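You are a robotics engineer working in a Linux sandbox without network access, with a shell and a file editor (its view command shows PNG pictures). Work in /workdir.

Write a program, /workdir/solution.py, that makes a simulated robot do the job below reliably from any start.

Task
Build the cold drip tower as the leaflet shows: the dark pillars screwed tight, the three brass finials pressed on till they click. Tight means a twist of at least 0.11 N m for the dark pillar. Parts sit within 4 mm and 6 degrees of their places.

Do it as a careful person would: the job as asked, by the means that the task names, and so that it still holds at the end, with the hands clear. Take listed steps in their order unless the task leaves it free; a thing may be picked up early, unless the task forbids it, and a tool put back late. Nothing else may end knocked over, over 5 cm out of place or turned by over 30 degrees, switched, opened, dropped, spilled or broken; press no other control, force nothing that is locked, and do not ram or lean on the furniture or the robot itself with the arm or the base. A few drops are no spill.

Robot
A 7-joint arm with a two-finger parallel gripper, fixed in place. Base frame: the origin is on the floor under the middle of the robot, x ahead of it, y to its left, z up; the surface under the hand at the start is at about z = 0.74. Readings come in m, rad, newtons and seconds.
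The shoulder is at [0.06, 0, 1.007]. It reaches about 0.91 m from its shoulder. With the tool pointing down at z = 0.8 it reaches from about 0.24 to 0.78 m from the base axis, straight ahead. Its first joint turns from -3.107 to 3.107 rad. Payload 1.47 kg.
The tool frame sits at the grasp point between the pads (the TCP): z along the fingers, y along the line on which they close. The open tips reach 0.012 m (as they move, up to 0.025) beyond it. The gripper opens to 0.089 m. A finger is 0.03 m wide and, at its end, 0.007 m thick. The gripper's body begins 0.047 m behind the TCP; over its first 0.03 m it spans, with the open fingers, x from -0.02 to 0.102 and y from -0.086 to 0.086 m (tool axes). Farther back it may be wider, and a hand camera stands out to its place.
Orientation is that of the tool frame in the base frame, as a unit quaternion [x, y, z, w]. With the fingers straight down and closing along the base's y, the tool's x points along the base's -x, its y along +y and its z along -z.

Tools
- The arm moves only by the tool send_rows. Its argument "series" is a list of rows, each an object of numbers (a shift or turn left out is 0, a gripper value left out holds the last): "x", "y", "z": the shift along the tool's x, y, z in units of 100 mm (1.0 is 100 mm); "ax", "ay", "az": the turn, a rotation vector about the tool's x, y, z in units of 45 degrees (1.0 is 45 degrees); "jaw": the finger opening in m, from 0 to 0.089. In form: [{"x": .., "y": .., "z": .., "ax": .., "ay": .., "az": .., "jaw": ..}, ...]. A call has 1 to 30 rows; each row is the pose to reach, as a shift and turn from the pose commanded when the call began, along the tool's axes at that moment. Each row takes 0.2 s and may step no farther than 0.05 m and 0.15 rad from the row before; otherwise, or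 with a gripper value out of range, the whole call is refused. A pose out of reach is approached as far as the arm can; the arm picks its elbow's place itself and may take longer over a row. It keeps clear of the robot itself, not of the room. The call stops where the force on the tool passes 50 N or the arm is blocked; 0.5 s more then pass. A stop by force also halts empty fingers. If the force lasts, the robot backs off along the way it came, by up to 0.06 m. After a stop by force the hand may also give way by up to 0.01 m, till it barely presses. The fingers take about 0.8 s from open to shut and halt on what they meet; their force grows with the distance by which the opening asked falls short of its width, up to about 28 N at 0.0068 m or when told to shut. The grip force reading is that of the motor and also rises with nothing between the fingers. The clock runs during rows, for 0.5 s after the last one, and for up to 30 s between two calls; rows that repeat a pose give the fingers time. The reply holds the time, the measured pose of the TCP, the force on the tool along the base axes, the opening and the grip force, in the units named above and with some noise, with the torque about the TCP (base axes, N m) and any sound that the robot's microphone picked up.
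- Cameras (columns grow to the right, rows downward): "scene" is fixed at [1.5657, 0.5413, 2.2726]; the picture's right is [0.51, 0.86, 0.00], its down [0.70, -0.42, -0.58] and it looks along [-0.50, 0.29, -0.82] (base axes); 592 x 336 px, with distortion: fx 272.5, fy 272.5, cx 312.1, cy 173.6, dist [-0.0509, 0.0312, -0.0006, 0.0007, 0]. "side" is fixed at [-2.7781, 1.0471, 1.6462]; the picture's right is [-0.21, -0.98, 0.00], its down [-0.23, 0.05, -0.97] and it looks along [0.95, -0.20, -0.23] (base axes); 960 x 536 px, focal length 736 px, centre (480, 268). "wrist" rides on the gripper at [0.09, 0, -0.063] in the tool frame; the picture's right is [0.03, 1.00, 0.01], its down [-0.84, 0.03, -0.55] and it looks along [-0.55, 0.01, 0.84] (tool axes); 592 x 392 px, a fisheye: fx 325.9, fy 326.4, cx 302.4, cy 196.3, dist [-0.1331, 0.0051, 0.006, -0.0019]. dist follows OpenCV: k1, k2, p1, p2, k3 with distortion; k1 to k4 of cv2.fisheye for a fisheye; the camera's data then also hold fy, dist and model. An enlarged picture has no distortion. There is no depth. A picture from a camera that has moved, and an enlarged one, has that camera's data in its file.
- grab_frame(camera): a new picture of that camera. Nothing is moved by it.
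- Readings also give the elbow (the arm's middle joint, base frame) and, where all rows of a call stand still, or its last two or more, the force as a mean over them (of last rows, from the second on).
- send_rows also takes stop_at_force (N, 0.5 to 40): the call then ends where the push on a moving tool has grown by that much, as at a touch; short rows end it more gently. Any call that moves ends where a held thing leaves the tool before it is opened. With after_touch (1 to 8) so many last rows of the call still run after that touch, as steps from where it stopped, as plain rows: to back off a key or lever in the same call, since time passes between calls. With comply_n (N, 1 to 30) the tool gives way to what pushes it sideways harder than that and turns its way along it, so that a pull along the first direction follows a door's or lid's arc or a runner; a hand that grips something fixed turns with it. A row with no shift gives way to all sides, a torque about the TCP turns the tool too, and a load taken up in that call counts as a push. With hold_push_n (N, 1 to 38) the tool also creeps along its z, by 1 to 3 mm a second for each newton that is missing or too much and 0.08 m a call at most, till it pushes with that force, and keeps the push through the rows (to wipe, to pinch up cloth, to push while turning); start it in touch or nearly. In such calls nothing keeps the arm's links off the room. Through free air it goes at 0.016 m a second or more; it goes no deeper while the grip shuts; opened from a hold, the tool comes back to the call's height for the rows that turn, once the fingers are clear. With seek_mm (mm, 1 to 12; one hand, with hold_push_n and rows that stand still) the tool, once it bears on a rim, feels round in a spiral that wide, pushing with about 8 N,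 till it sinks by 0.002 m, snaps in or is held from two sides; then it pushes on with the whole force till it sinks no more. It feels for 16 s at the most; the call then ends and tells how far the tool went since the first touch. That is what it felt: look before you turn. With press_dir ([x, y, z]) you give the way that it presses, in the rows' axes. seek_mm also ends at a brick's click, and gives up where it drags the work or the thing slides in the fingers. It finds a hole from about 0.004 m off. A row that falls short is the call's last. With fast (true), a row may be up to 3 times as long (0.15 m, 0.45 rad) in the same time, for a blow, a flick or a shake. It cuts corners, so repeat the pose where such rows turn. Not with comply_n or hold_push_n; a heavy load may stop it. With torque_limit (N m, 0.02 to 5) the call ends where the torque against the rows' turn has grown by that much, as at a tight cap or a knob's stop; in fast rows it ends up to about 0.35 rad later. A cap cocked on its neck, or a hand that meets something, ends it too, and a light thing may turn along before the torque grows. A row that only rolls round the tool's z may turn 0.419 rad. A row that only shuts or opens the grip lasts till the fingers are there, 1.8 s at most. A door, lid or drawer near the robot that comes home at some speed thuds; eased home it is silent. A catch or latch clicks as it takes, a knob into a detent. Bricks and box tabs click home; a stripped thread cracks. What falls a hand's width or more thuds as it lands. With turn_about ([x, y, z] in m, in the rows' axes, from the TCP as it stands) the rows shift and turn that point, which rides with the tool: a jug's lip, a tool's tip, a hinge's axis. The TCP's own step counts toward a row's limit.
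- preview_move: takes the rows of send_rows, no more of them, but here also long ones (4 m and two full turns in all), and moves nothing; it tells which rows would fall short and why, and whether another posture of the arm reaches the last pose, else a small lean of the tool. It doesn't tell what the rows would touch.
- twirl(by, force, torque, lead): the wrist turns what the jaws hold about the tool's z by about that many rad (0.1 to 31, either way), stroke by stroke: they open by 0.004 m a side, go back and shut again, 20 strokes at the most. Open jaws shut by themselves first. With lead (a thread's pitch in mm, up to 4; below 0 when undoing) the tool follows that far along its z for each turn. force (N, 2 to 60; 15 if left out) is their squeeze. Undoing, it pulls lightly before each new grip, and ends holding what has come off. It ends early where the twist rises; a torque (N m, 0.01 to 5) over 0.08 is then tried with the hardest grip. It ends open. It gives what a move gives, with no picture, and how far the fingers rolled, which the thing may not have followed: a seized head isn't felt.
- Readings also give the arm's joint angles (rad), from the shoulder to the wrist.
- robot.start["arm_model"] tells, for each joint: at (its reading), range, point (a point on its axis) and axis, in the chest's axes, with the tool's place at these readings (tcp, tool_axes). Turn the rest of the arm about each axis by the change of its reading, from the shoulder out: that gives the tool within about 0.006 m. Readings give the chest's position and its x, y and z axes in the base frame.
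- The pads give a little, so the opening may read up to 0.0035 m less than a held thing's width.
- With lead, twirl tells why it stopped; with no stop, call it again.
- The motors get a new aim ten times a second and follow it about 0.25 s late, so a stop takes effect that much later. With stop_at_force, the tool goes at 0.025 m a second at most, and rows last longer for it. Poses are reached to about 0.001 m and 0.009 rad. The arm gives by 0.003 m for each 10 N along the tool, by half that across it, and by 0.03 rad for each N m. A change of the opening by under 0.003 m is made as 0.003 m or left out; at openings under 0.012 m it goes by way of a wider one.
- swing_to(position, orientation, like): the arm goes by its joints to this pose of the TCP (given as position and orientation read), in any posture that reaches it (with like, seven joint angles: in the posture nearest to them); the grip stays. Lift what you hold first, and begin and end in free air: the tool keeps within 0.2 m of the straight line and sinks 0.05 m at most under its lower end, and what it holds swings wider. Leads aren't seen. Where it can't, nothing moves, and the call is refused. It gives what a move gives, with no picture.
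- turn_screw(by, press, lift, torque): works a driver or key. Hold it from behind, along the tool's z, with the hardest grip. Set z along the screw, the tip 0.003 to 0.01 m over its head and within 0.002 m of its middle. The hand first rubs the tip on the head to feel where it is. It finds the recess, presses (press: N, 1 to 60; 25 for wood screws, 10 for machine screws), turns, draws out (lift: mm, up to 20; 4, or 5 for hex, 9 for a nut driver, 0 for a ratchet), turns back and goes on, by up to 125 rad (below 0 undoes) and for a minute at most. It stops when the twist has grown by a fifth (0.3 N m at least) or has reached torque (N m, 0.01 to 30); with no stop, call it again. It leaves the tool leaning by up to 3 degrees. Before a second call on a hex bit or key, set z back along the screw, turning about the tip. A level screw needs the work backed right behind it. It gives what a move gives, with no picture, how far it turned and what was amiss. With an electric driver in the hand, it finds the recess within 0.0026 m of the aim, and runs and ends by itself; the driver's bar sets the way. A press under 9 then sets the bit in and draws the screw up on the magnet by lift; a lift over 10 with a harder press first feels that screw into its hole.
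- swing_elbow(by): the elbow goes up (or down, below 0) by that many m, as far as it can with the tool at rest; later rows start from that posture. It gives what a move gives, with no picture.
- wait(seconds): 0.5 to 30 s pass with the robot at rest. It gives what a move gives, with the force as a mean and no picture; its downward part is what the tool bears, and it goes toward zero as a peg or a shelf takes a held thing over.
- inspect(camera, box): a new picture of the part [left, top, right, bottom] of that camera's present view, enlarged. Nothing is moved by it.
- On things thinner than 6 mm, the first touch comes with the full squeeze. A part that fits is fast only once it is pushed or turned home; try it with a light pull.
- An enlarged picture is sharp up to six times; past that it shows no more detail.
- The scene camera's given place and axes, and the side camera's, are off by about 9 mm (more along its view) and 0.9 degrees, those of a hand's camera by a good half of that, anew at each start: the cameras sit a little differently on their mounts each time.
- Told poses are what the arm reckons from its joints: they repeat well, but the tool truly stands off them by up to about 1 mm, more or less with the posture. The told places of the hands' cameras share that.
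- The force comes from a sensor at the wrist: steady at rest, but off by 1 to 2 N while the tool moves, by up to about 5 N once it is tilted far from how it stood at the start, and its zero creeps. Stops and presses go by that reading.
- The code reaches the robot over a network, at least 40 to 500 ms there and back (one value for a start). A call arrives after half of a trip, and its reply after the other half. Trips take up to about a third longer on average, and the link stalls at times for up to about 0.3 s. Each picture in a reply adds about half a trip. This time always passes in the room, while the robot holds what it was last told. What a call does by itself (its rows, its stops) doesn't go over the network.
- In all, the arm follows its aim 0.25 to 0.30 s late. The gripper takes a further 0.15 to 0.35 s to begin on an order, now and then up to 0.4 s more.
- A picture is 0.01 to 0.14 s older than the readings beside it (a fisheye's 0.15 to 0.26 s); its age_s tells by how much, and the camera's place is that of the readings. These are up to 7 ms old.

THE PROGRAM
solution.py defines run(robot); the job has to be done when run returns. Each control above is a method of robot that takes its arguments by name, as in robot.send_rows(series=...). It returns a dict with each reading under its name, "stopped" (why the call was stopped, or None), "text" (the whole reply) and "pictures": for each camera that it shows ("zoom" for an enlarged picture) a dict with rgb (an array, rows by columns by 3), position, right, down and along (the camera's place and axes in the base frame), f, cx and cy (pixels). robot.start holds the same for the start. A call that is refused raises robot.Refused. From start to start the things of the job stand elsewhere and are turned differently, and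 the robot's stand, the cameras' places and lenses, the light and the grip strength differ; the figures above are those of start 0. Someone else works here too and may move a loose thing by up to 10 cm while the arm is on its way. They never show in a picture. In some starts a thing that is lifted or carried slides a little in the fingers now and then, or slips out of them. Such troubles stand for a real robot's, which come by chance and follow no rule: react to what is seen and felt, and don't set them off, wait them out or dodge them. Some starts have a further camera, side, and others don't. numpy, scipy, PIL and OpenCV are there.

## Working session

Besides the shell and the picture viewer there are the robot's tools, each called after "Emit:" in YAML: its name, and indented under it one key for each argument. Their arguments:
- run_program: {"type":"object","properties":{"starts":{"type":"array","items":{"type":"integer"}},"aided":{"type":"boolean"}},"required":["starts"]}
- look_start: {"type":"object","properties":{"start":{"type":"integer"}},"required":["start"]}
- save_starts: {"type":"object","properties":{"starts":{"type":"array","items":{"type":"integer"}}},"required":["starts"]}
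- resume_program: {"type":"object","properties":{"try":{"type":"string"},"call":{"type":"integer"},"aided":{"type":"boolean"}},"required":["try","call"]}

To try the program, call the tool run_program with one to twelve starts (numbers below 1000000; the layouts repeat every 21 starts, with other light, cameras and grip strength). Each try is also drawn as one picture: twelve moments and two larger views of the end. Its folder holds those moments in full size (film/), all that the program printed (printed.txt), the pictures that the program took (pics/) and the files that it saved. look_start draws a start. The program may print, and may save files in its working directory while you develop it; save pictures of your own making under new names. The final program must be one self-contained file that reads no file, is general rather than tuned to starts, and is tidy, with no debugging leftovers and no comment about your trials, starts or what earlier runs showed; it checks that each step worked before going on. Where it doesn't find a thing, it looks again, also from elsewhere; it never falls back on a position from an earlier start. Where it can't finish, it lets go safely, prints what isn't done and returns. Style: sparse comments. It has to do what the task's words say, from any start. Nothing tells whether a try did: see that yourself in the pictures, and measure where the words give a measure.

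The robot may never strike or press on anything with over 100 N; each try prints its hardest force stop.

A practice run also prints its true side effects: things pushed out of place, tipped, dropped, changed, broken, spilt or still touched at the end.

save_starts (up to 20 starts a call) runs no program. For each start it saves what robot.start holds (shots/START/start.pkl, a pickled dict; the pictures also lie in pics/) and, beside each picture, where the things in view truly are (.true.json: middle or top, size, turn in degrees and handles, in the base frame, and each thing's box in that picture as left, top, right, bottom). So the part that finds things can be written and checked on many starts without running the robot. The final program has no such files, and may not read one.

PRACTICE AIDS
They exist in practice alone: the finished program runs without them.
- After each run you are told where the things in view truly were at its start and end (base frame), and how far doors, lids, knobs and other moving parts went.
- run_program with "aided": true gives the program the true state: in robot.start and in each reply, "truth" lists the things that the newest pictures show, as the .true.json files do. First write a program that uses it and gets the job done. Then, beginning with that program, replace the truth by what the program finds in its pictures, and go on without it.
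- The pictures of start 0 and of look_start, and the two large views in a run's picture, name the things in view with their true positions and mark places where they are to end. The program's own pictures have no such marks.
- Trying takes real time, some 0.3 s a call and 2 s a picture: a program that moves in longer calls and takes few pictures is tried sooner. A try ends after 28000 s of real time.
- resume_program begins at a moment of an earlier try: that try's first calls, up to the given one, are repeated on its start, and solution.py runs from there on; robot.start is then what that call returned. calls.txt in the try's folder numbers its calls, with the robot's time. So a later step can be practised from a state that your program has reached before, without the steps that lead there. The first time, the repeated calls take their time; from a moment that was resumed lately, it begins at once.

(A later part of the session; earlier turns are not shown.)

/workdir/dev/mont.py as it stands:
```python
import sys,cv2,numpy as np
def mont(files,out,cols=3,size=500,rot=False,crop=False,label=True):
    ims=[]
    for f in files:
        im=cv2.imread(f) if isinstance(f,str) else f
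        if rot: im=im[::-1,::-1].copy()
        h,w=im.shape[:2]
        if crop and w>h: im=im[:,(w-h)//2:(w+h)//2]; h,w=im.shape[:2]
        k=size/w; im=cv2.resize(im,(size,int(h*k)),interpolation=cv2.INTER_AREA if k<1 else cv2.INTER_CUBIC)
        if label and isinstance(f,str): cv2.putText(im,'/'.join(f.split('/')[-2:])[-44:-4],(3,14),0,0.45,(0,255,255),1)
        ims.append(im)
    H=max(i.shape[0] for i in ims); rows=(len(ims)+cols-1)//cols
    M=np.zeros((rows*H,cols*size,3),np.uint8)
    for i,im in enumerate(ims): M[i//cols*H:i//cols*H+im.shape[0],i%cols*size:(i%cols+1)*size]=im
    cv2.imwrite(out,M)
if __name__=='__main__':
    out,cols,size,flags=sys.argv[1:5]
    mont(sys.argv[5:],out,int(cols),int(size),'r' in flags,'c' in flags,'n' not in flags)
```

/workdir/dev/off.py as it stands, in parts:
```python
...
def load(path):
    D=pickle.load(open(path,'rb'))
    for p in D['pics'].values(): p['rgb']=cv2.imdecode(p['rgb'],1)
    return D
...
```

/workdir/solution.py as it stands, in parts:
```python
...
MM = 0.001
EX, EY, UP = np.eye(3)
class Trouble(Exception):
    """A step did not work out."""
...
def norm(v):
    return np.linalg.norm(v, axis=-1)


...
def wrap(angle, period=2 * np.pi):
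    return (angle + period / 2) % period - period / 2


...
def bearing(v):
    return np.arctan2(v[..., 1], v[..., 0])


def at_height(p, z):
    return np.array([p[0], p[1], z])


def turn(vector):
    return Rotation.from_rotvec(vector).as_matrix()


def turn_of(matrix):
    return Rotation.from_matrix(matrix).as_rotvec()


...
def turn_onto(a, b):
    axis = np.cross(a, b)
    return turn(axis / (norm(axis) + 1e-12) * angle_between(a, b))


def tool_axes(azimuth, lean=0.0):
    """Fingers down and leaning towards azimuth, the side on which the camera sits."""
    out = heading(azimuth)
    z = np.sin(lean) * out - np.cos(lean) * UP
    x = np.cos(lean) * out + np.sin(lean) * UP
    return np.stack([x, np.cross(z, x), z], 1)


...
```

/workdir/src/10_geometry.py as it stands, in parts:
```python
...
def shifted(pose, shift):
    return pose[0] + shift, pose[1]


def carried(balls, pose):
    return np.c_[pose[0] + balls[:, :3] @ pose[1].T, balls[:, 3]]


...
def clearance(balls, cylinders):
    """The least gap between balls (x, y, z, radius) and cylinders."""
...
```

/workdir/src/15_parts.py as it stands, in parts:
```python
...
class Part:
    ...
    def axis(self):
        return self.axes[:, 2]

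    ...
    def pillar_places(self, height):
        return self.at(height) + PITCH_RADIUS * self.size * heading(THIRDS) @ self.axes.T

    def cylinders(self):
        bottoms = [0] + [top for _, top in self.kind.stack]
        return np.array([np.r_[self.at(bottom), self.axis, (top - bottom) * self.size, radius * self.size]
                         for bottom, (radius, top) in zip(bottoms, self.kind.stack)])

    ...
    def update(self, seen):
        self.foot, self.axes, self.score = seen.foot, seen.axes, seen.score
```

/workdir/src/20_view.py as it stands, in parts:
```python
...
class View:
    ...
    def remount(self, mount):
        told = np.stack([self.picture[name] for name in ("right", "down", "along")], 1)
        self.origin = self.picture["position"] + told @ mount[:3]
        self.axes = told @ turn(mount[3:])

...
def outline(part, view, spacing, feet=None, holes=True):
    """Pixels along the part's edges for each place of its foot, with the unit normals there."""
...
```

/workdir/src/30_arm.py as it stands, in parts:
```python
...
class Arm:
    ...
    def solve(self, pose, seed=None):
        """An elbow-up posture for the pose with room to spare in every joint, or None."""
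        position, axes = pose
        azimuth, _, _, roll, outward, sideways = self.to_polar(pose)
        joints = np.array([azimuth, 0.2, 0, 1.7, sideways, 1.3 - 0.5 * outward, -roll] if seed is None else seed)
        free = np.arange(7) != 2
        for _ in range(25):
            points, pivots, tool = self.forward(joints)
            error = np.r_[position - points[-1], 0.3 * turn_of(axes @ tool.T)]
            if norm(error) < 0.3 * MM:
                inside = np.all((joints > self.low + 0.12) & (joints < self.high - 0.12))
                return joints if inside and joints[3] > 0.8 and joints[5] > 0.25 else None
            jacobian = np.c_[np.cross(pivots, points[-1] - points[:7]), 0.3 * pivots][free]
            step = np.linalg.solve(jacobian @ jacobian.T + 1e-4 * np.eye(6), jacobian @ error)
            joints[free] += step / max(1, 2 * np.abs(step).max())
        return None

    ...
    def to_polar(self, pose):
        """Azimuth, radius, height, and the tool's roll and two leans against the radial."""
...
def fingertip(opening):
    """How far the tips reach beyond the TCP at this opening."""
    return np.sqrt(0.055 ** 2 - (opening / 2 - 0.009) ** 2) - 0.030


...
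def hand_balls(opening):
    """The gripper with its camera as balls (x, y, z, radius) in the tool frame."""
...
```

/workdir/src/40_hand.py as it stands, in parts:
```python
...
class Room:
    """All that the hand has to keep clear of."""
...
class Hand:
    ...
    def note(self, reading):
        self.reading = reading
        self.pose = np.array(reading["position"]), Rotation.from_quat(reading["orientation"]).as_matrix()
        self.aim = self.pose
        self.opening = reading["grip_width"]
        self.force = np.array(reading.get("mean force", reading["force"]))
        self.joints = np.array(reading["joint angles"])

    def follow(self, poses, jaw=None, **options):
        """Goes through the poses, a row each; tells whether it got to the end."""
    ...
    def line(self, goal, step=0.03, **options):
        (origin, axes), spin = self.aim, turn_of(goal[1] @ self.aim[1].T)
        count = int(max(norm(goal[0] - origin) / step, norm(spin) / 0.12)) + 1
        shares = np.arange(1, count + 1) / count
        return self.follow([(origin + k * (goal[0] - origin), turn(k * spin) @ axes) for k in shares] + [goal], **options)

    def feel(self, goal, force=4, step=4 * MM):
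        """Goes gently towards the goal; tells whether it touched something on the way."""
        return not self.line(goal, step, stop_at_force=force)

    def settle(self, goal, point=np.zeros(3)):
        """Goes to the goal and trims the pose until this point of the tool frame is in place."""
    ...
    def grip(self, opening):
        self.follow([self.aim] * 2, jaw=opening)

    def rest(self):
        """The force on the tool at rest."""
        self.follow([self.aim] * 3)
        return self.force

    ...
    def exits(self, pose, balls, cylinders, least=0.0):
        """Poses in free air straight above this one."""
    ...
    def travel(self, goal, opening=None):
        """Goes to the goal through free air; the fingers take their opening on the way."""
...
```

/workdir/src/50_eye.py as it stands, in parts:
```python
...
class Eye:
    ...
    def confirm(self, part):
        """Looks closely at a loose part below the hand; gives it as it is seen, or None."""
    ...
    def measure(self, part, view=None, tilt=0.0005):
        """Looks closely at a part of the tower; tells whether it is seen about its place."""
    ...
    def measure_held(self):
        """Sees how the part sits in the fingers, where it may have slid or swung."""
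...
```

```bash
cd /workdir && sed -i 's/joints\[3\] > 0.8 and joints\[5\] > 0.25/joints[3] > 0.65 and joints[5] > 0.15/' src/30_arm.py && cat > src/60_build.py <<'E'
# ---------------------------------------------------------------- building

SPINS = np.arange(36) * np.pi / 18
TIGHT = 0.13


@dataclass(eq=False)
class Seat:
    """Where a part belongs: on these parts of the tower, with its foot at this height of the first."""
    kind: Kind
    on: list
    height: float
    hole: int = None

    def target(self):
        first = self.on[0]
        if self.hole is not None:
            return Part(self.kind, first.size, first.pillar_places(self.height)[self.hole])
        studs = np.array([part.top for part in self.on])
        middle = studs.mean(0)
        spin = np.angle(np.exp(3j * bearing(studs - middle)).sum()) / 3
        return Part(self.kind, first.size, at_height(middle, first.at(self.height)[2]), turn(spin * UP))


def pose_for(part, held, spin=0.0):
    """The pose of the tool that has the held part where this one is."""
    axes = part.axes @ turn(spin * UP) @ held.axes.T
    return part.foot - axes @ held.foot, axes


def grips(part):
    """Ways to hold the part, in the tool frame, each with its cost."""
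    _, height, floor = part.kind.grip
    for lean in (0, 0.15, -0.15, 0.3, -0.3, 0.45, -0.45, 0.6):
        spare = part.at(height)[2] - part.at(floor)[2]
        if part.lying:
            spare = part.radius - 1.5 * MM
        depth = np.clip((spare - 15 * MM * abs(np.sin(lean))) / np.cos(lean), 4 * MM, 14 * MM)
        axes = tool_axes(0.0, lean + (part.tilt if part.lying else 0)).T
        point = np.array([-5 * MM * (part.kind is FINIAL), 0, fingertip(part.width) - depth])
        for side in (-1, 1) if part.kind is SHELF else (0,):
            foot = point + side * (part.radius - part.width / 2) * EY - height * part.size * axes[:, 2]
            yield 3 * abs(lean) + 0.3 * (lean < 0), part.placed(foot, axes)


class Builder:
    def __init__(self, robot):
        self.robot, self.room = robot, Room()
        self.hand = Hand(robot, self.room)
        self.eye = Eye(self.hand)

    def best_pose(self, part, held, spins, opening, rise):
        """The cost and pose of the tool that suit best to hold the part in its place, or None."""
        hand, others = self.hand, self.room.cylinders(without=part)
        balls, options = np.vstack([hand_balls(opening), hand_balls(held.width)]), []
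        for spin in spins:
            pose = pose_for(part, held, spin)
            there = carried(balls, pose)
            if clearance(there, others) > -MM:
                gaps = [clearance(carried(balls, shifted(pose, lift * UP)), others[1:]) for lift in (0, 0.015)]
                roll = hand.arm.to_polar(pose)[3]
                options.append((0.15 * roll ** 2 + sum(np.exp(-np.array(gaps) / (6 * MM))), pose))
        for cost, pose in sorted(options, key=lambda option: option[0]):
            if next(hand.exits(pose, hand.balls(opening, held), others, rise), None):
                return cost, pose
        return None

    def seat_pose(self, seat, held):
        rise = seat.kind.entry * held.size + 0.025
        return self.best_pose(seat.target(), held, THIRDS if seat.kind is SHELF else SPINS, held.width + 0.012, rise)

    def plan_grip(self, part, seat):
        """The best hold and tool pose that both take the part and bring it to its seat."""
        best = None
        spins = [np.arctan2(part.axes[2, 1], part.axes[2, 0]) + np.pi] if part.lying else SPINS
        for cost, held in grips(part):
            if best and cost > best[0]:
                continue
            taking = self.best_pose(part, held, spins, min(part.width + 0.016, OPEN), 0.05)
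            putting = taking and self.seat_pose(seat, held)
            if putting and (not best or cost + taking[0] + putting[0] < best[0]):
                best = cost + taking[0] + putting[0], held, taking[1]
        if not best:
            raise Trouble(f"the {part.kind.name} cannot be gripped where it is")
        return best[1:]

    def hover(self, pose, least):
        """The lowest pose in free air at least so far above this one, or else as high as the arm reaches."""
        for rise in np.arange(least, 0, -0.01):
            for raised in self.hand.exits(pose, self.hand.balls(None if self.hand.held else OPEN),
                                          self.room.cylinders(), rise):
                return raised
        raise Trouble("there is no room for the hand")

    def pick(self, part, seat):
        hand = self.hand
        for _ in range(4):
            held, pose = self.plan_grip(part, seat)
            hand.travel(self.hover(pose, part.top[2] - pose[0][2] + (0.13 if part.kind is SHELF else 0.07)), OPEN)
            seen = self.eye.confirm(part)
            if not seen:
                self.room.loose.remove(part)
                self.eye.rejected.append(part)
                raise Trouble(f"the {part.kind.name} is not where it was")
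            moved = norm(seen.foot - part.foot)
            part.update(seen)
            if moved < 6 * MM:
                break
        held, pose = self.plan_grip(part, seat)
        above = UP if part.lying else part.axis
        rise = (part.top - pose[0]) @ above + fingertip(part.width) + (0.015 if part.lying else 0.005)
        hand.travel(self.hover(pose, max(rise, hand.aim[0][2] - pose[0][2])), min(part.width + 0.016, OPEN))
        hand.settle(shifted(pose, rise * above))
        if hand.feel(shifted(hand.aim, -rise * above)) and (hand.pose[0] - pose[0]) @ above > 2.5 * MM:
            hand.line(shifted(pose, (rise + 0.01) * above))
            raise Trouble(f"a finger met something on the way to the {part.kind.name}")
        hand.grip(0)
        if not -5 * MM < hand.opening - part.width < 2 * MM:
            hand.grip(part.width + 0.016)
            raise Trouble(f"the fingers did not close on the {part.kind.name}")
        hand.held = held
        self.room.loose.remove(part)
        hand.line(shifted(hand.aim, 0.03 * above), 6 * MM)

    def put(self, seat):
        hand, eye = self.hand, self.eye
        plan = self.seat_pose(seat, hand.held)
        if not plan:
            raise Trouble(f"the seat of the {seat.kind.name} is out of reach")
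        entry = seat.kind.entry * hand.held.size
        hand.travel(self.hover(plan[1], entry + 0.04))
        eye.measure_held()
        if seat.kind is not SHELF:
            eye.measure(seat.on[0])
        target, now = seat.target(), hand.held.carried(hand.pose)
        spin = bearing(turn_onto(now.axis, UP) @ now.axes[:, 0]) - bearing(target.axes[:, 0])
        pose = pose_for(target, hand.held, spin - wrap(spin, THIRDS[1]) * (seat.kind is SHELF))
        self.insert(pose, entry)
        part = hand.held.carried(hand.pose)
        if seat.kind is DARK:
            self.screw()
        opening, hand.held = hand.held.width + 0.012, None
        hand.grip(opening)
        part = target.placed(at_height(part.foot, target.foot[2]), turn_onto(part.axis, UP) @ part.axes)
        self.room.tower.append(part)
        hand.line(shifted(hand.aim, 0.02 * UP), 0.01)
        hand.travel(self.hover(pose, part.top[2] - pose[0][2] + (0.13 if part.kind is SHELF else 0.07)), OPEN)
        if not eye.measure(part) or norm(part.foot - target.foot) > 3.5 * MM:
            print("not in place", part.kind.name)
        return part

    def insert(self, pose, entry):
        hand = self.hand
        hand.settle(shifted(pose, (entry + 4 * MM) * UP), hand.held.foot)
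        hand.feel(shifted(hand.aim, -(entry + 8 * MM) * UP), step=2 * MM)
        if hand.pose[0][2] - pose[0][2] > 3 * MM:
            hand.follow([hand.aim] * 5, hold_push_n=8, seek_mm=4, press_dir=(-UP @ hand.aim[1]).tolist())
        print("inserted", np.round((hand.pose[0] - pose[0]) / MM, 1))

    def screw(self):
        hand = self.hand
        for _ in range(3):
            hand.note(self.robot.twirl(by=31, force=15, torque=TIGHT, lead=1.25))

    def install(self, seat):
        for _ in range(3):
            try:
                part = next(part for part in self.room.loose if part.kind is seat.kind)
                self.pick(part, seat)
                return self.put(seat)
            except Trouble as trouble:
                print(trouble)
                if self.hand.held:
                    raise
        raise Trouble("gave up")

    def placed(self, kind):
        return [part for part in self.room.tower if part.kind is kind]

    def next_seat(self):
        """The next step of the leaflet."""
        placed = self.placed
        steps = [(DARK, placed(BASE), 18, hole) for hole in range(3)]
        steps += [(CARAFE, placed(BASE), 28), (SHELF, placed(DARK), 118),
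                  (TUBE, placed(SHELF)[:1], 1), (BASKET, placed(TUBE), 25)]
        steps += [(PALE, placed(SHELF)[:1], 10, hole) for hole in range(3)] + [(SHELF, placed(PALE), 130)]
        steps += [(FINIAL, placed(SHELF)[1:], 10, hole) for hole in range(3)]
        steps += [(CUP, placed(SHELF)[1:], -24), (GLOBE, placed(CUP), 37), (COVER, placed(GLOBE), 96)]
        return next((Seat(*step) for step in steps[len(self.room.tower) - 1:]), None)

    def build(self):
        self.hand.unwind()
        self.eye.survey()
        while seat := self.next_seat():
            self.install(seat)


def run(robot):
    Builder(robot).build()
E
cat > dev/hooks.py <<'E'

# ======== practice hooks
import pickle, time, traceback, os
np.set_printoptions(suppress=True, linewidth=200)
_f = lambda v, k=1e3, n=1: str(np.round(np.asarray(v, float) * k, n).tolist()).replace(' ', '')
class _Robot:
    def __init__(s, r): s.r = r; s.start = r.start; s.Refused = r.Refused; s.n = 0; s.truth = r.start.get('truth'); s.log = open('log.txt', 'w')
    def __getattr__(s, name):
        def call(**k):
            s.n += 1
            r = getattr(s.r, name)(**k)
            if r.get('truth'): s.truth = r['truth']
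            who = '>'.join(f.name for f in traceback.extract_stack()[:-1] if f.name in _NAMES)[-44:]
            if 'position' in r:
                std = ('time_s', 'position', 'orientation', 'force', 'torque', 'grip_', 'joint', 'elbow', 'chest', 'mean force', 'truth')
                extra = ' '.join(l for l in r['text'].split('\n') if not l.startswith(std))
                opts = {a: b for a, b in k.items() if a not in ('series', 'press_dir', 'position', 'orientation', 'like')}
                print(f"#{s.n} {r['time_s']:.0f}s {who} {name if name != 'send_rows' else len(k['series'])} {opts or ''} p{_f(r['position'])} F{_f(r.get('mean force', r['force']), 1)} T{_f(r['torque'], 1, 2)} w{r['grip_width']*1e3:.1f} q{_f(r['joint angles'], 1)} {extra[:260]}", file=s.log, flush=True)
            return r
        return call
_NAMES = {n for c in (Builder, Eye, Hand) for n in vars(c)} - {'build', 'install', 'follow', 'line'}
_R = None
def _say(*a):
    print(*a, file=_R.log, flush=True)
def _draw(v, parts, name):
    im = np.asarray(v.picture['rgb'])[..., ::-1].copy(); im[v.clear < 0.5, 0] = 120
    for p in parts:
        for u in outline(p, v, 3)[0][0]:
            if abs(u).max() < 5000: cv2.circle(im, tuple(int(x) for x in np.round(u * 8)), 7, (255, 0, 255), -1, cv2.LINE_AA, 3)
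    cv2.imwrite(f'v{_R.n:04d}_{name}.jpg', im)
def _wrap(cls, name, after):
    old = getattr(cls, name)
    def new(self, *a, **k):
        pre = copy.deepcopy(a[0].foot) if a and isinstance(a[0], Part) else copy.copy(getattr(getattr(self, 'hand', None), 'held', None))
        r = old(self, *a, **k); after(self, r, pre, *a); return r
    setattr(cls, name, new)
def _view(s, v, pre, p):
    s.last = v
    q = dict(p); q['rgb'] = cv2.imencode('.png', p['rgb'])[1]
    pickle.dump(dict(q, pose=s.hand.pose, jaw=s.hand.opening, q=s.hand.joints, mount=s.mount, state=_state(s.room, s, s.hand)), open(f'p{_R.n:04d}.pkl', 'wb'))
_short = lambda p: p.kind.name.split()[0 if 'pillar' in p.kind.name else -1]
def _confirm(s, r, pre, p, *a):
    _draw(s.last, [r or p], 'see_' + _short(p)); _say('  confirm', _R.n, _short(p), r and (round(float(r.score), 2), _f(r.middle), 'moved', _f(r.foot - pre), 'axis', _f(r.axis, 1, 3)))
def _measure(s, r, pre, p, *a):
    _draw(s.last, [p], 'tower_' + _short(p)); _say('  measure', _R.n, _short(p), r, round(float(p.score), 2), _f(p.foot), 'moved', _f(p.foot - pre), 'axis', _f(p.axis[:2], 1, 3), 'spin', _f(bearing(p.axes[:, 0]), 57.3))
def _held(s, r, pre, *a):
    h = s.hand.held; _draw(s.last, [h.carried(s.hand.pose)], 'held_' + _short(h)); _say('  held', _R.n, _short(h), round(float(h.score), 2), 'foot moved', _f(h.foot - pre.foot), 'turned', _f(turn_of(h.axes @ pre.axes.T), 1, 3))
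def _stock(s, r, pre, *a):
    _say('  stock', [(_short(p), round(float(p.score), 2), _f(p.middle[:2], 1e3, 0)) for p in s.room.loose])
def _cal(s, r, pre, *a):
    _say('  cal', len(a[1]), _f(s.mount), 'base', _f(r.foot), round(r.size * 1e3, 4))
_P = lambda p: p and (p.kind.name, p.size, p.foot, p.axes, p.score)
_K = {k.name: k for k in KIT + [BASE]}
_U = lambda t: t and Part(_K[t[0]], *t[1:])
def _state(room, eye, hand):
    return dict(table=room.table, fixtures=room.fixtures, loose=[_P(p) for p in room.loose], tower=[_P(p) for p in room.tower], mount=eye.mount, neutral=eye.neutral, held=_P(hand.held), aim=hand.aim, n=_R.n)
for _n, _a in (('view', _view), ('confirm', _confirm), ('measure', _measure), ('measure_held', _held), ('take_stock', _stock), ('calibrate', _cal)): _wrap(Eye, _n, _a)
_init = Trouble.__init__
def _trouble(s, *a): _init(s, *a); _say('  TROUBLE', _R.n, *a)
Trouble.__init__ = _trouble
class _Stop(BaseException): pass
_install = Builder.install
def _inst(s, seat):
    k = len(s.room.tower)
    pickle.dump(_state(s.room, s.eye, s.hand), open(f'state{k}.pkl', 'wb')); _say(f'STEP {k} {seat.kind.name} after call {_R.n} cpu {time.process_time():.0f}')
    if k > _LAST: raise _Stop
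    return _install(s, seat)
Builder.install = _inst
_run = run
def run(robot):
    global _R
    _R = _Robot(robot)
    try:
        if _RESUME:
            st = pickle.load(open(_RESUME, 'rb')); first = pickle.load(open(os.path.dirname(_RESUME) + '/start.pkl', 'rb')); now = _R.start; _R.start = first
            pickle.dump(first, open('start.pkl', 'wb'))
            def survey(eye):
                room, hand = eye.room, eye.hand; hand.note(now); _R.n = st['n']
                room.table, room.fixtures, room.loose, room.tower = st['table'], st['fixtures'], [_U(p) for p in st['loose']], [_U(p) for p in st['tower']]
                eye.mount, eye.neutral, hand.held, hand.aim = st['mount'], st['neutral'], _U(st['held']), st['aim']; eye.lens.remount(eye.mount); Hand.unwind = unwind
            unwind = Hand.unwind; Hand.unwind = lambda s: None; Eye.survey = survey
        else:
            pickle.dump(dict(robot.start), open('start.pkl', 'wb'))
        _run(_R); _say('END', _R.n)
    except _Stop: pass
    except Exception: _say(traceback.format_exc()); print(traceback.format_exc()[-700:])
E
cat > dev/mk.sh <<'E'
#!/bin/bash
# mk.sh LAST [try step]
cd /workdir
R=None; [ -n "$2" ] && R="'/workdir/runs/$2/state$3.pkl'" && grep "^STEP $3 " runs/$2/log.txt
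( cat src/*.py; echo; echo "_LAST=$1; _RESUME=$R"; cat dev/hooks.py ) > solution.py && python3 -c "exec(open('solution.py').read())"
E
chmod +x dev/mk.sh; dev/mk.sh 1
```

```text
(no output)
```

Emit:
run_program:
  starts: [3]
  aided: true

```text
start 3: the program ran to its end; ended at 301 s after 80 calls; force stops 0; side effects: none; picture: runs/012_start3/film.png
truly, at the start (base frame, m): tower base middle [0.601, 0.195, 0.768], turned -63.0 degrees; glass carafe middle [0.488, -0.093, 0.799], turned -4.0 degrees; round shelf middle [0.304, 0.271, 0.77], turned -87.0 degrees; round shelf middle [0.476, 0.362, 0.77], turned -7.0 degrees; glass tube middle [0.357, 0.091, 0.795], turned -173.0 degrees; coffee basket middle [0.485, 0.112, 0.787], turned 30.0 degrees; pale pillar middle [0.723, 0.031, 0.852], turned -143.0 degrees; pale pillar middle [0.74, -0.003, 0.852], turned 57.0 degrees; pale pillar middle [0.807, -0.063, 0.852], turned -152.0 degrees; brass drip cup middle [0.82, -0.137, 0.802], turned -23.0 degrees; glass globe middle [0.093, 0.408, 0.805], turned 148.0 degrees; globe cover middle [0.249, 0.524, 0.767], turned 25.0 degrees; dark pillar middle [0.658, 0.01, 0.836], turned -87.0 degrees; dark pillar middle [0.699, -0.04, 0.836], turned -19.0 degrees; dark pillar middle [0.74, -0.09, 0.836], turned -122.0 degrees; brass finial middle [0.179, 0.394, 0.759], turned -60.0 degrees
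truly, at the end (base frame, m): tower base middle [0.607, 0.195, 0.768], turned -59.0 degrees; glass carafe middle [0.488, -0.093, 0.799], turned -4.0 degrees; round shelf middle [0.304, 0.271, 0.77], turned -87.0 degrees; round shelf middle [0.476, 0.362, 0.77], turned -7.0 degrees; glass tube middle [0.357, 0.091, 0.795], turned -173.0 degrees; coffee basket middle [0.485, 0.112, 0.787], turned 30.0 degrees; pale pillar middle [0.723, 0.031, 0.852], turned -143.0 degrees; pale pillar middle [0.74, -0.003, 0.852], turned 57.0 degrees; pale pillar middle [0.807, -0.063, 0.852], turned -152.0 degrees; brass drip cup middle [0.82, -0.137, 0.802], turned -23.0 degrees; glass globe middle [0.093, 0.408, 0.805], turned 148.0 degrees; globe cover middle [0.249, 0.524, 0.767], turned 25.0 degrees; dark pillar middle [0.668, 0.231, 0.845], turned -56.0 degrees; dark pillar middle [0.699, -0.04, 0.836], turned -19.0 degrees; dark pillar middle [0.74, -0.09, 0.836], turned -122.0 degrees; brass finial middle [0.179, 0.394, 0.759], turned -60.0 degrees
inserted [4.1 4.3 4.1]
not in place dark pillar
```

```bash
cd /workdir && grep -v 'sweep>\|sight_inserts>' runs/012_start3/log.txt | cut -c1-520
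```

```text
#1 2s unwind 5  p[455.2,83.2,1159.8] F[0.4,-0.2,0.1] T[0.02,0.05,0.0] w88.8 q[0.9,-0.3,-0.6,1.7,-0.1,1.7,-2.8] 
#2 6s unwind swing_to  p[470.9,87.3,1199.9] F[0.0,0.1,0.1] T[0.0,0.0,0.0] w88.8 q[0.3,-0.1,-0.1,1.5,-0.0,1.8,0.0] 
  cal 6 [-5.5,4.9,9.2,-2.1,-3.3,3.3] base [599.8,195.3,749.4] 1.0789
  stock [('shelf', 0.74, '[476.0,362.0]'), ('shelf', 0.71, '[304.0,270.0]'), ('basket', 0.62, '[485.0,112.0]'), ('cover', 0.76, '[248.0,523.0]'), ('globe', 0.58, '[91.0,407.0]'), ('carafe', 0.63, '[488.0,-94.0]'), ('cup', 0.6, '[819.0,-136.0]'), ('tube', 0.53, '[357.0,91.0]'), ('dark', 0.78, '[658.0,10.0]'), ('dark', 0.71, '[699.0,-40.0]'), ('dark', 0.7, '[740.0,-90.0]'), ('pale', 0.71, '[807.0,-63.0]'), ('pale', 0.6, '[723.0,31.0]'), ('pale', 0.55, '[740.0,-2.0]'), ('finial', 0.65, '[170.0,445.0]'), ('finial', 0.6
  cal 11 [-6.0,4.4,9.2,-3.2,-2.0,2.9] base [600.3,195.7,748.6] 1.0802
STEP 1 dark pillar after call 58 cpu 39
#59 158s pick>travel 29  p[658.7,10.1,982.5] F[-0.1,0.1,-0.1] T[-0.02,0.02,0.01] w88.8 q[0.5,0.5,-0.6,1.4,0.3,1.3,0.5] 
  confirm 60 dark (0.97, '[658.0,10.0,835.6]', 'moved', '[-0.5,0.0,0.0]', 'axis', '[0.001,0.001,1.0]')
#61 161s pick>travel 6  p[658.7,10.1,982.6] F[0.0,0.2,-0.1] T[-0.01,-0.01,0.01] w39.2 q[0.5,0.5,-0.6,1.4,0.3,1.3,0.5] 
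#62 163s pick>settle 3  p[658.2,9.9,942.7] F[0.1,0.1,0.1] T[-0.01,0.0,0.01] w39.2 q[0.5,0.5,-0.6,1.5,0.3,1.2,0.5] 
#63 164s pick>settle 2  p[658.1,9.8,941.3] F[0.1,0.0,0.1] T[0.01,0.01,0.01] w39.2 q[0.5,0.5,-0.6,1.5,0.3,1.2,0.5] 
#64 168s pick>feel 16 {'stop_at_force': 4} p[658.3,10.4,882.5] F[0.1,0.1,0.0] T[-0.01,0.01,0.01] w39.2 q[0.5,0.6,-0.6,1.6,0.3,1.1,0.5] 
#65 169s pick>grip 2  p[658.3,10.4,882.5] F[-0.0,0.0,0.0] T[-0.02,-0.01,0.01] w22.1 q[0.5,0.6,-0.6,1.6,0.3,1.1,0.5] 
#66 171s pick 7  p[657.9,10.4,912.4] F[-0.1,0.0,-0.7] T[0.01,-0.01,0.01] w22.1 q[0.5,0.6,-0.6,1.6,0.3,1.1,0.5] 
#67 175s put>travel 14  p[663.8,229.0,942.6] F[-0.2,0.4,-0.3] T[0.01,-0.04,0.01] w22.1 q[0.6,0.7,-0.3,1.2,0.2,1.3,-0.1] 
  held 68 dark 0.98 foot moved [-1.1,0.1,-0.8] turned [0.0,-0.008,-0.0]
  measure 69 base True 0.96 [600.2,194.4,748.7] moved [-0.1,-1.2,0.0] axis [0.0,0.0] spin 27.5
#70 177s put>insert>settle 3  p[663.5,227.9,906.0] F[-0.2,0.0,-0.5] T[0.01,-0.03,0.01] w22.1 q[0.6,0.7,-0.4,1.3,0.2,1.2,-0.1] 
#71 179s put>insert>feel 11 {'stop_at_force': 4} p[663.7,228.2,895.3] F[0.7,0.3,-1.7] T[0.0,-0.04,0.03] w22.1 q[0.6,0.7,-0.3,1.3,0.2,1.2,-0.1] stopped in row 7: the force on the tool changed by as much as was asked; the commanded pose now lies on the row's line, as far along as the tool got
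#72 197s put>insert 5 {'hold_push_n': 8, 'seek_mm': 4} p[667.5,231.8,894.7] F[-0.4,-0.5,7.1] T[-0.05,0.01,0.0] w22.1 q[0.6,0.7,-0.3,1.3,0.2,1.2,-0.1] the tool went since the first touch: [0.0039, 0.0038, -0.0007]
#73 260s put>screw twirl {'by': 31, 'force': 15, 'torque': 0.13, 'lead': 1.25} p[668.4,232.4,890.8] F[-0.4,-0.2,-0.1] T[0.0,0.0,0.0] w32.8 q[0.7,0.7,-0.5,1.3,0.4,1.2,2.9] fingers rolled: 18.675 strokes: 7
#74 282s put>screw twirl {'by': 31, 'force': 15, 'torque': 0.13, 'lead': 1.25} p[668.2,232.8,890.8] F[-0.0,0.2,0.0] T[-0.01,-0.01,0.0] w32.8 q[0.3,0.7,0.2,1.3,-0.1,1.2,-0.5] fingers rolled: 0.524 strokes: 2 stopped: the twist at the wrist rose to the torque asked for
#75 294s put>screw twirl {'by': 31, 'force': 15, 'torque': 0.13, 'lead': 1.25} p[668.3,232.8,890.8] F[0.0,0.0,0.0] T[0.01,-0.01,0.01] w32.8 q[0.3,0.7,0.2,1.3,-0.1,1.2,-0.5] fingers rolled: 0.017 strokes: 2 stopped: the twist at the wrist rose to the torque asked for
#76 295s put>grip 2  p[668.3,232.8,890.8] F[0.0,0.0,0.0] T[0.01,0.0,0.01] w32.8 q[0.3,0.7,0.2,1.3,-0.1,1.2,-0.5] 
#77 297s put 4  p[668.5,233.1,910.4] F[0.0,0.0,0.0] T[0.02,-0.01,0.0] w32.8 q[0.3,0.7,0.2,1.2,-0.1,1.2,-0.5] 
#78 298s put>travel 2  p[668.0,232.5,970.3] F[0.1,0.3,-0.4] T[-0.03,0.01,0.0] w32.8 q[0.3,0.7,0.2,1.1,-0.1,1.4,-0.5] 
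#79 300s put>travel 8  p[663.2,226.9,990.2] F[0.0,-0.0,0.0] T[-0.01,0.02,0.01] w88.8 q[0.3,0.6,0.1,1.1,-0.0,1.4,0.0] 
  measure 80 dark True 0.92 [667.7,231.5,768.1] moved [-1.4,-0.8,0.0] axis [-0.0,0.0] spin 17.4
STEP 2 dark pillar after call 80 cpu 40
```

```bash
cd /workdir && python3 - <<'E'
s=open('src/60_build.py').read()
s=s.replace("if hand.pose[0][2] - pose[0][2] > 3 * MM:","if hand.pose[0][2] - pose[0][2] > entry - 2.5 * MM:")
s=s.replace('''torque=TIGHT, lead=1.25))
''','''torque=TIGHT, lead=1.25))
            if hand.reading["stopped"]:
                break
''').replace("TIGHT = 0.13","TIGHT = 0.15")
s=s.replace('print("inserted", np.round((hand.pose[0] - pose[0]) / MM, 1))','_say("  inserted", np.round((hand.pose[0] - pose[0]) / MM, 1), hand.rest())')
open('src/60_build.py','w').write(s)
E
cat > dev/lg.sh <<'E'
#!/bin/bash
# key lines of a log
grep -v '^#' /workdir/runs/$1*/log.txt | sed "s/'//g; s/, / /g; s/^.*log.txt://" | cut -c1-${2:-170}
E
chmod +x dev/lg.sh; dev/mk.sh 20
```

```text
(no output)
```

Emit:
run_program:
  starts: [3]
  aided: true

```text
start 3: the program ran to its end; ended at 741 s after 240 calls; force stops 0; side effects: drip tube broken; picture: runs/013_start3/film.png
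truly, at the start (base frame, m): tower base middle [0.601, 0.195, 0.768], turned -63.0 degrees; glass carafe middle [0.488, -0.093, 0.799], turned -4.0 degrees; round shelf middle [0.304, 0.271, 0.77], turned -87.0 degrees; round shelf middle [0.476, 0.362, 0.77], turned -7.0 degrees; glass tube middle [0.357, 0.091, 0.795], turned -173.0 degrees; coffee basket middle [0.485, 0.112, 0.787], turned 30.0 degrees; pale pillar middle [0.723, 0.031, 0.852], turned -143.0 degrees; pale pillar middle [0.74, -0.003, 0.852], turned 57.0 degrees; pale pillar middle [0.807, -0.063, 0.852], turned -152.0 degrees; brass drip cup middle [0.82, -0.137, 0.802], turned -23.0 degrees; glass globe middle [0.093, 0.408, 0.805], turned 148.0 degrees; globe cover middle [0.249, 0.524, 0.767], turned 25.0 degrees; dark pillar middle [0.658, 0.01, 0.836], turned -87.0 degrees; dark pillar middle [0.699, -0.04, 0.836], turned -19.0 degrees; dark pillar middle [0.74, -0.09, 0.836], turned -122.0 degrees; brass finial middle [0.179, 0.394, 0.759], turned -60.0 degrees
truly, at the end (base frame, m): tower base middle [0.601, 0.194, 0.768], turned -63.0 degrees; glass carafe middle [0.601, 0.194, 0.829], turned 36.0 degrees; round shelf middle [0.304, 0.271, 0.77], turned -87.0 degrees; round shelf middle [0.798, 0.309, 0.754], turned 131.0 degrees; glass tube middle [6.007, 6.35, -59.974], turned -94.0 degrees; coffee basket middle [0.533, 0.369, 0.777], turned -59.0 degrees; pale pillar middle [0.723, 0.031, 0.852], turned -143.0 degrees; pale pillar middle [0.74, -0.003, 0.852], turned 57.0 degrees; pale pillar middle [0.741, 0.145, 0.76], turned 139.0 degrees; brass drip cup middle [0.82, -0.137, 0.802], turned -23.0 degrees; glass globe middle [0.093, 0.408, 0.805], turned 148.0 degrees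; globe cover middle [0.249, 0.524, 0.767], turned 25.0 degrees; dark pillar middle [0.664, 0.227, 0.845], turned -59.0 degrees; dark pillar middle [0.541, 0.233, 0.845], turned -31.0 degrees; dark pillar middle [0.597, 0.123, 0.845], turned -126.0 degrees; brass finial middle [0.179, 0.394, 0.759], turned -60.0 degrees
not in place round shelf
not in place glass tube
not in place coffee basket
there is no clear way for the hand
there is no clear way for the hand
there is no clear way for the hand
Traceback (most recent call last):
  File "solution.py", line 1307, in run
    _run(_R); _say('END', _R.n)
    ~~~~^^^^
  File "solution.py", line 1221, in run
    Builder(robot).build()
    ~~~~~~~~~~~~~~~~~~~~^^
  File "solution.py", line 1217, in build
    self.install(seat)
    ~~~~~~~~~~~~^^^^^^
  File "solution.py", line 1290, in _inst
    return _install(s, seat)
  File "solution.py", line 1197, in install
    raise Trouble("gave up")
<run_path>.Trouble: gave up
```

```bash
cd /workdir && dev/lg.sh 013
```

```text
  cal 6 [-5.6,4.3,9.5,-3.7,-3.6,3.7] base [599.7,195.4,749.1] 1.078
  stock [(shelf 0.73 [476.0,362.0]) (shelf 0.71 [304.0,270.0]) (basket 0.62 [485.0,112.0]) (cover 0.75 [247.0,523.0]) (globe 0.57 [91.0,407.0]) (carafe 0.65 [488.0,-94.0]
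  cal 11 [-5.9,4.3,9.6,-3.3,-2.9,3.2] base [600.1,195.8,748.3] 1.0789
STEP 1 dark pillar after call 58 cpu 42
  confirm 60 dark (0.96 [657.9,10.1,835.2] moved [-0.6,0.2,0.0] axis [0.0,0.001,1.0])
  held 70 dark 0.93 foot moved [0.3,-0.0,-0.2] turned [0.0,0.003,-0.0]
  measure 71 base True 0.94 [600.2,194.7,748.3] moved [0.1,-1.1,0.0] axis [0.0,0.0] spin 27.5
  inserted [0.1 0.2 4.2] [ 2.63  1.6  -0.18]
  measure 82 dark True 0.92 [663.6,227.3,767.7] moved [-0.4,-0.5,0.0] axis [-0.0,0.0] spin 19.9
STEP 2 dark pillar after call 82 cpu 43
  confirm 84 dark (0.95 [699.0,-40.1,835.2] moved [-0.4,-0.2,0.0] axis [-0.001,0.001,1.0])
  held 91 dark 0.93 foot moved [0.4,-0.1,-0.2] turned [0.004,-0.002,-0.0]
  measure 92 base True 0.97 [600.7,194.3,748.3] moved [0.6,-0.3,0.0] axis [0.0,0.0] spin 27.4
  inserted [0.1 0.3 5.3] [-0.03 -0.04  0.22]
  measure 105 dark True 0.96 [540.1,232.8,767.7] moved [-0.6,-0.1,0.0] axis [-0.0,0.0] spin 29.9
STEP 3 dark pillar after call 105 cpu 44
  confirm 107 dark (0.97 [739.9,-90.2,835.1] moved [-0.7,-0.1,0.0] axis [-0.0,0.001,1.0])
  held 117 dark 1.0 foot moved [1.0,-0.1,-0.7] turned [0.002,0.003,-0.0]
  measure 118 base True 0.95 [600.3,194.7,748.3] moved [-0.5,0.4,0.0] axis [0.0,0.0] spin 27.5
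  inserted [-0.1  0.2  4.6] [-0.01  0.08  0.67]
  measure 128 dark True 0.95 [596.7,123.2,767.8] moved [-0.2,-0.5,0.0] axis [-0.0,0.0] spin 9.9
STEP 4 glass carafe after call 128 cpu 45
  confirm 130 carafe (0.88 [487.2,-93.3,798.0] moved [-0.7,0.4,0.0] axis [-0.0,0.001,1.0])
  held 139 carafe 0.86 foot moved [0.1,0.1,-0.6] turned [-0.0,-0.001,0.0]
  measure 140 base True 0.82 [600.3,194.7,748.3] moved [0.1,0.1,0.0] axis [0.0,0.0] spin 27.5
  inserted [1.1 0.4 1. ] [0.15 0.21 0.45]
  measure 151 carafe True 0.85 [599.9,194.1,778.6] moved [-0.1,-0.6,0.0] axis [0.0,0.0] spin 30.3
STEP 5 round shelf after call 151 cpu 47
  confirm 153 shelf (0.98 [475.8,362.0,769.5] moved [0.3,-0.1,0.3] axis [0.002,0.006,1.0])
  held 161 shelf 0.55 foot moved [-0.0,0.1,-0.4] turned [-0.002,0.0,-0.008]
  inserted [-0.4 -0.5 25.9] [-0.29  2.39  5.94]
  measure 173 shelf False 0.0 [599.2,193.6,895.0] moved [0.0,0.0,0.0] axis [-0.0,-0.0] spin 26.6
STEP 6 glass tube after call 173 cpu 48
  confirm 175 tube (0.77 [356.5,91.1,794.2] moved [-0.5,0.6,0.0] axis [0.001,0.0,1.0])
  held 185 tube 0.84 foot moved [-1.5,0.1,-0.6] turned [0.001,-0.032,0.0]
  measure 186 shelf False 0.0 [599.2,193.6,895.0] moved [0.0,0.0,0.0] axis [-0.0,-0.0] spin 26.6
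  inserted [ 0.7 -2.4 11.9] [-0.09  3.65  6.34]
  measure 199 tube False 0.0 [601.4,192.4,896.1] moved [0.0,0.0,0.0] axis [-0.0,-0.0] spin 19.8
STEP 7 coffee basket after call 199 cpu 50
  confirm 201 basket (0.84 [485.1,112.8,786.1] moved [0.4,0.3,0.0] axis [-0.0,0.0,1.0])
  held 209 basket 0.85 foot moved [-2.0,0.3,-1.0] turned [-0.001,-0.017,-0.0]
  measure 210 tube False 0.0 [601.4,192.4,896.1] moved [0.0,0.0,0.0] axis [-0.0,-0.0] spin 19.8
  inserted [0.9 0.1 6.4] [-0.27  0.37  0.32]
  measure 219 basket False 0.0 [601.9,192.2,923.1] moved [0.0,0.0,0.0] axis [0.0,0.0] spin 19.8
STEP 8 pale pillar after call 219 cpu 52
  confirm 221 pale (0.94 [806.7,-62.9,850.8] moved [0.1,-0.1,0.0] axis [-0.001,0.001,1.0])
  held 231 pale 0.95 foot moved [33.5,0.5,-1.2] turned [-0.001,0.257,-0.0]
  measure 232 shelf False 0.0 [599.2,193.6,895.0] moved [0.0,0.0,0.0] axis [-0.0,-0.0] spin 26.6
  inserted [ 0.7  0.6 -3.9] [-0.19  0.15 -0.57]
  TROUBLE 240 there is no clear way for the hand
  TROUBLE 240 there is no clear way for the hand
  TROUBLE 240 there is no clear way for the hand
  TROUBLE 240 gave up
Traceback (most recent call last):
  File "solution.py" line 1307 in run
    _run(_R); _say(END _R.n)
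    ~~~~^^^^
  File "solution.py" line 1221 in run
    Builder(robot).build()
    ~~~~~~~~~~~~~~~~~~~~^^
  File "solution.py" line 1217 in build
    self.install(seat)
    ~~~~~~~~~~~~^^^^^^
  File "solution.py" line 1290 in _inst
    return _install(s seat)
  File "solution.py" line 1197 in install
    raise Trouble("gave up")
<run_path>.Trouble: gave up
```

```bash
cd /workdir && wc -l src/*; cd runs/013_start3 && python3 ../../dev/mont.py /tmp/a.png 3 520 - v0151* v0153* v0161* v0185* v0231* v0139*; grep '^#1[456]' log.txt | sed -n '1,22p' | cut -c1-200; grep '^#2[23]' log.txt | sed -n '1,9p' | cut -c1-200
```

```text
  109 src/10_geometry.py
  141 src/15_parts.py
  270 src/20_view.py
   91 src/30_arm.py
  164 src/40_hand.py
  245 src/50_eye.py
  201 src/60_build.py
 1221 total
#15 30s survey>sweep>go>travel 10  p[359.6,360.8,1123.2] F[-0.0,-0.1,-0.1] T[0.05,0.02,0.03] w88.8 q[0.6,-0.4,0.2,2.2,0.1,0.9,-0.1] 
#141 539s put>insert>settle 3  p[599.7,194.6,890.8] F[-0.1,0.2,-1.1] T[-0.01,-0.02,0.01] w47.2 q[0.2,0.4,0.2,1.7,-0.1,1.0,-0.1] 
#142 540s put>insert>settle 2  p[600.7,195.3,891.8] F[-0.2,0.0,-1.1] T[0.01,-0.03,0.0] w47.2 q[0.2,0.4,0.2,1.7,-0.1,1.0,-0.1] 
#143 541s put>insert>settle 2  p[600.3,193.8,891.3] F[-0.1,-0.2,-1.3] T[0.04,-0.02,0.01] w47.2 q[0.2,0.4,0.2,1.7,-0.1,1.0,-0.1] 
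#144 542s put>insert>settle 2  p[600.9,195.4,890.7] F[0.0,0.1,-1.2] T[0.0,-0.01,0.01] w47.2 q[0.2,0.4,0.2,1.7,-0.1,1.0,-0.1] 
#145 544s put>insert>feel 9 {'stop_at_force': 4} p[601.2,195.1,880.6] F[-0.1,0.0,0.7] T[-0.01,-0.07,0.01] w47.2 q[0.2,0.4,0.2,1.7,-0.1,1.0,-0.1] stopped in row 8: the force on the tool changed by as m
#146 546s put>insert>rest 3  p[600.1,194.7,880.7] F[0.2,0.2,0.4] T[-0.01,-0.02,0.02] w47.2 q[0.2,0.4,0.2,1.7,-0.1,1.0,-0.1] 
#147 547s put>grip 2  p[600.1,194.7,880.7] F[0.1,0.2,0.4] T[-0.02,0.02,0.01] w60.8 q[0.2,0.4,0.2,1.7,-0.1,1.0,-0.1] 
#148 549s put 4  p[600.6,195.0,900.8] F[0.0,0.0,0.6] T[0.02,-0.01,0.0] w60.8 q[0.2,0.4,0.2,1.7,-0.1,1.0,-0.1] 
#149 550s put>travel 1  p[600.5,195.2,920.9] F[-0.2,0.1,0.2] T[0.0,-0.03,0.01] w60.8 q[0.2,0.4,0.2,1.7,-0.1,1.1,-0.1] 
#150 551s put>travel 4  p[599.3,194.5,947.7] F[-0.3,-0.2,0.7] T[0.0,-0.02,0.01] w88.8 q[0.2,0.4,0.2,1.6,-0.1,1.2,-0.1] 
#152 555s pick>travel 12  p[433.0,394.8,904.6] F[-0.3,0.2,0.3] T[-0.02,-0.03,0.01] w88.8 q[0.5,0.3,0.4,1.8,-0.1,1.0,0.0] 
#154 558s pick>travel 7  p[437.9,399.1,904.6] F[0.1,0.1,0.5] T[0.02,0.0,0.0] w88.8 q[0.5,0.3,0.3,1.8,-0.1,1.0,0.1] 
#155 559s pick>settle 5  p[437.9,399.7,798.1] F[-0.1,0.0,0.3] T[0.02,-0.02,0.01] w88.8 q[0.5,0.5,0.3,1.9,-0.2,0.8,0.2] 
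#156 560s pick>settle 2  p[439.6,400.7,798.0] F[-0.2,-0.1,0.5] T[0.04,-0.04,0.01] w88.8 q[0.5,0.5,0.3,1.9,-0.2,0.8,0.2] 
#157 562s pick>feel 5 {'stop_at_force': 4} p[439.8,400.7,783.8] F[-0.3,0.0,0.6] T[0.0,-0.05,0.01] w88.8 q[0.5,0.5,0.3,1.9,-0.2,0.7,0.2] 
#158 564s pick>grip 2  p[439.8,400.7,784.1] F[-0.4,0.0,0.7] T[-0.03,-0.01,0.03] w71.2 q[0.5,0.5,0.3,1.9,-0.2,0.7,0.2] 
#159 566s pick 6  p[439.5,400.6,814.0] F[0.0,-0.1,-0.9] T[0.08,0.05,0.01] w71.2 q[0.5,0.5,0.3,1.9,-0.2,0.8,0.2] 
#160 570s put>travel 15  p[575.0,240.8,979.7] F[0.2,-0.1,-1.3] T[0.07,0.01,0.01] w71.2 q[0.3,0.3,0.2,1.6,-0.1,1.2,0.0] 
#162 572s put>insert>settle 3  p[575.5,241.4,943.0] F[0.0,0.3,-1.1] T[0.04,0.03,0.01] w71.2 q[0.3,0.4,0.2,1.7,-0.1,1.1,0.0] 
#163 573s put>insert>settle 2  p[576.1,242.1,943.8] F[-0.1,0.1,-1.1] T[0.06,0.01,0.0] w71.2 q[0.3,0.4,0.2,1.6,-0.1,1.1,0.0] 
#164 574s put>insert>settle 2  p[576.9,241.3,943.0] F[-0.1,0.1,-1.1] T[0.07,0.0,0.01] w71.2 q[0.3,0.4,0.2,1.6,-0.1,1.1,0.0] 
#23 48s survey>sight_inserts>go>travel 24  p[488.2,175.0,1102.3] F[0.2,-0.4,-0.2] T[-0.02,0.01,0.0] w88.8 q[0.3,-0.4,0.1,2.2,-0.0,0.9,0.1] 
#220 708s pick>travel 15  p[802.9,-62.6,1001.9] F[0.0,0.2,0.6] T[-0.06,-0.01,-0.01] w88.8 q[-0.1,0.8,0.0,0.8,-0.0,1.2,0.1] 
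#222 711s pick>travel 6  p[802.8,-62.5,1001.8] F[-0.1,0.4,0.2] T[-0.05,-0.01,-0.01] w38.7 q[-0.1,0.8,0.0,0.8,-0.0,1.2,0.1] 
#223 713s pick>settle 3  p[802.9,-62.3,962.2] F[-0.1,0.2,0.3] T[-0.03,0.0,0.0] w38.7 q[-0.1,0.8,0.0,1.0,-0.0,1.1,0.1] 
#224 714s pick>settle 2  p[803.9,-61.9,960.8] F[-0.2,0.2,0.3] T[-0.03,-0.01,0.0] w38.7 q[-0.1,0.8,0.0,1.0,-0.0,1.1,0.1] 
#225 715s pick>settle 2  p[802.7,-62.5,962.0] F[0.0,0.3,0.3] T[-0.05,0.01,-0.01] w38.7 q[-0.1,0.8,0.0,1.0,-0.0,1.1,0.1] 
#226 716s pick>settle 2  p[804.2,-62.7,961.7] F[0.2,0.1,0.2] T[-0.01,0.03,0.0] w38.7 q[-0.1,0.8,0.0,1.0,-0.0,1.1,0.1] 
#227 720s pick>feel 16 {'stop_at_force': 4} p[804.3,-62.5,905.6] F[-0.1,0.3,0.1] T[-0.06,-0.02,-0.01] w38.7 q[-0.1,0.8,0.0,1.1,-0.0,0.9,0.1] 
#228 722s pick>grip 2  p[804.3,-62.5,905.9] F[-0.1,0.3,0.2] T[-0.06,-0.01,-0.01] w22.4 q[-0.1,0.8,0.0,1.1,-0.0,0.9,0.1] 
```

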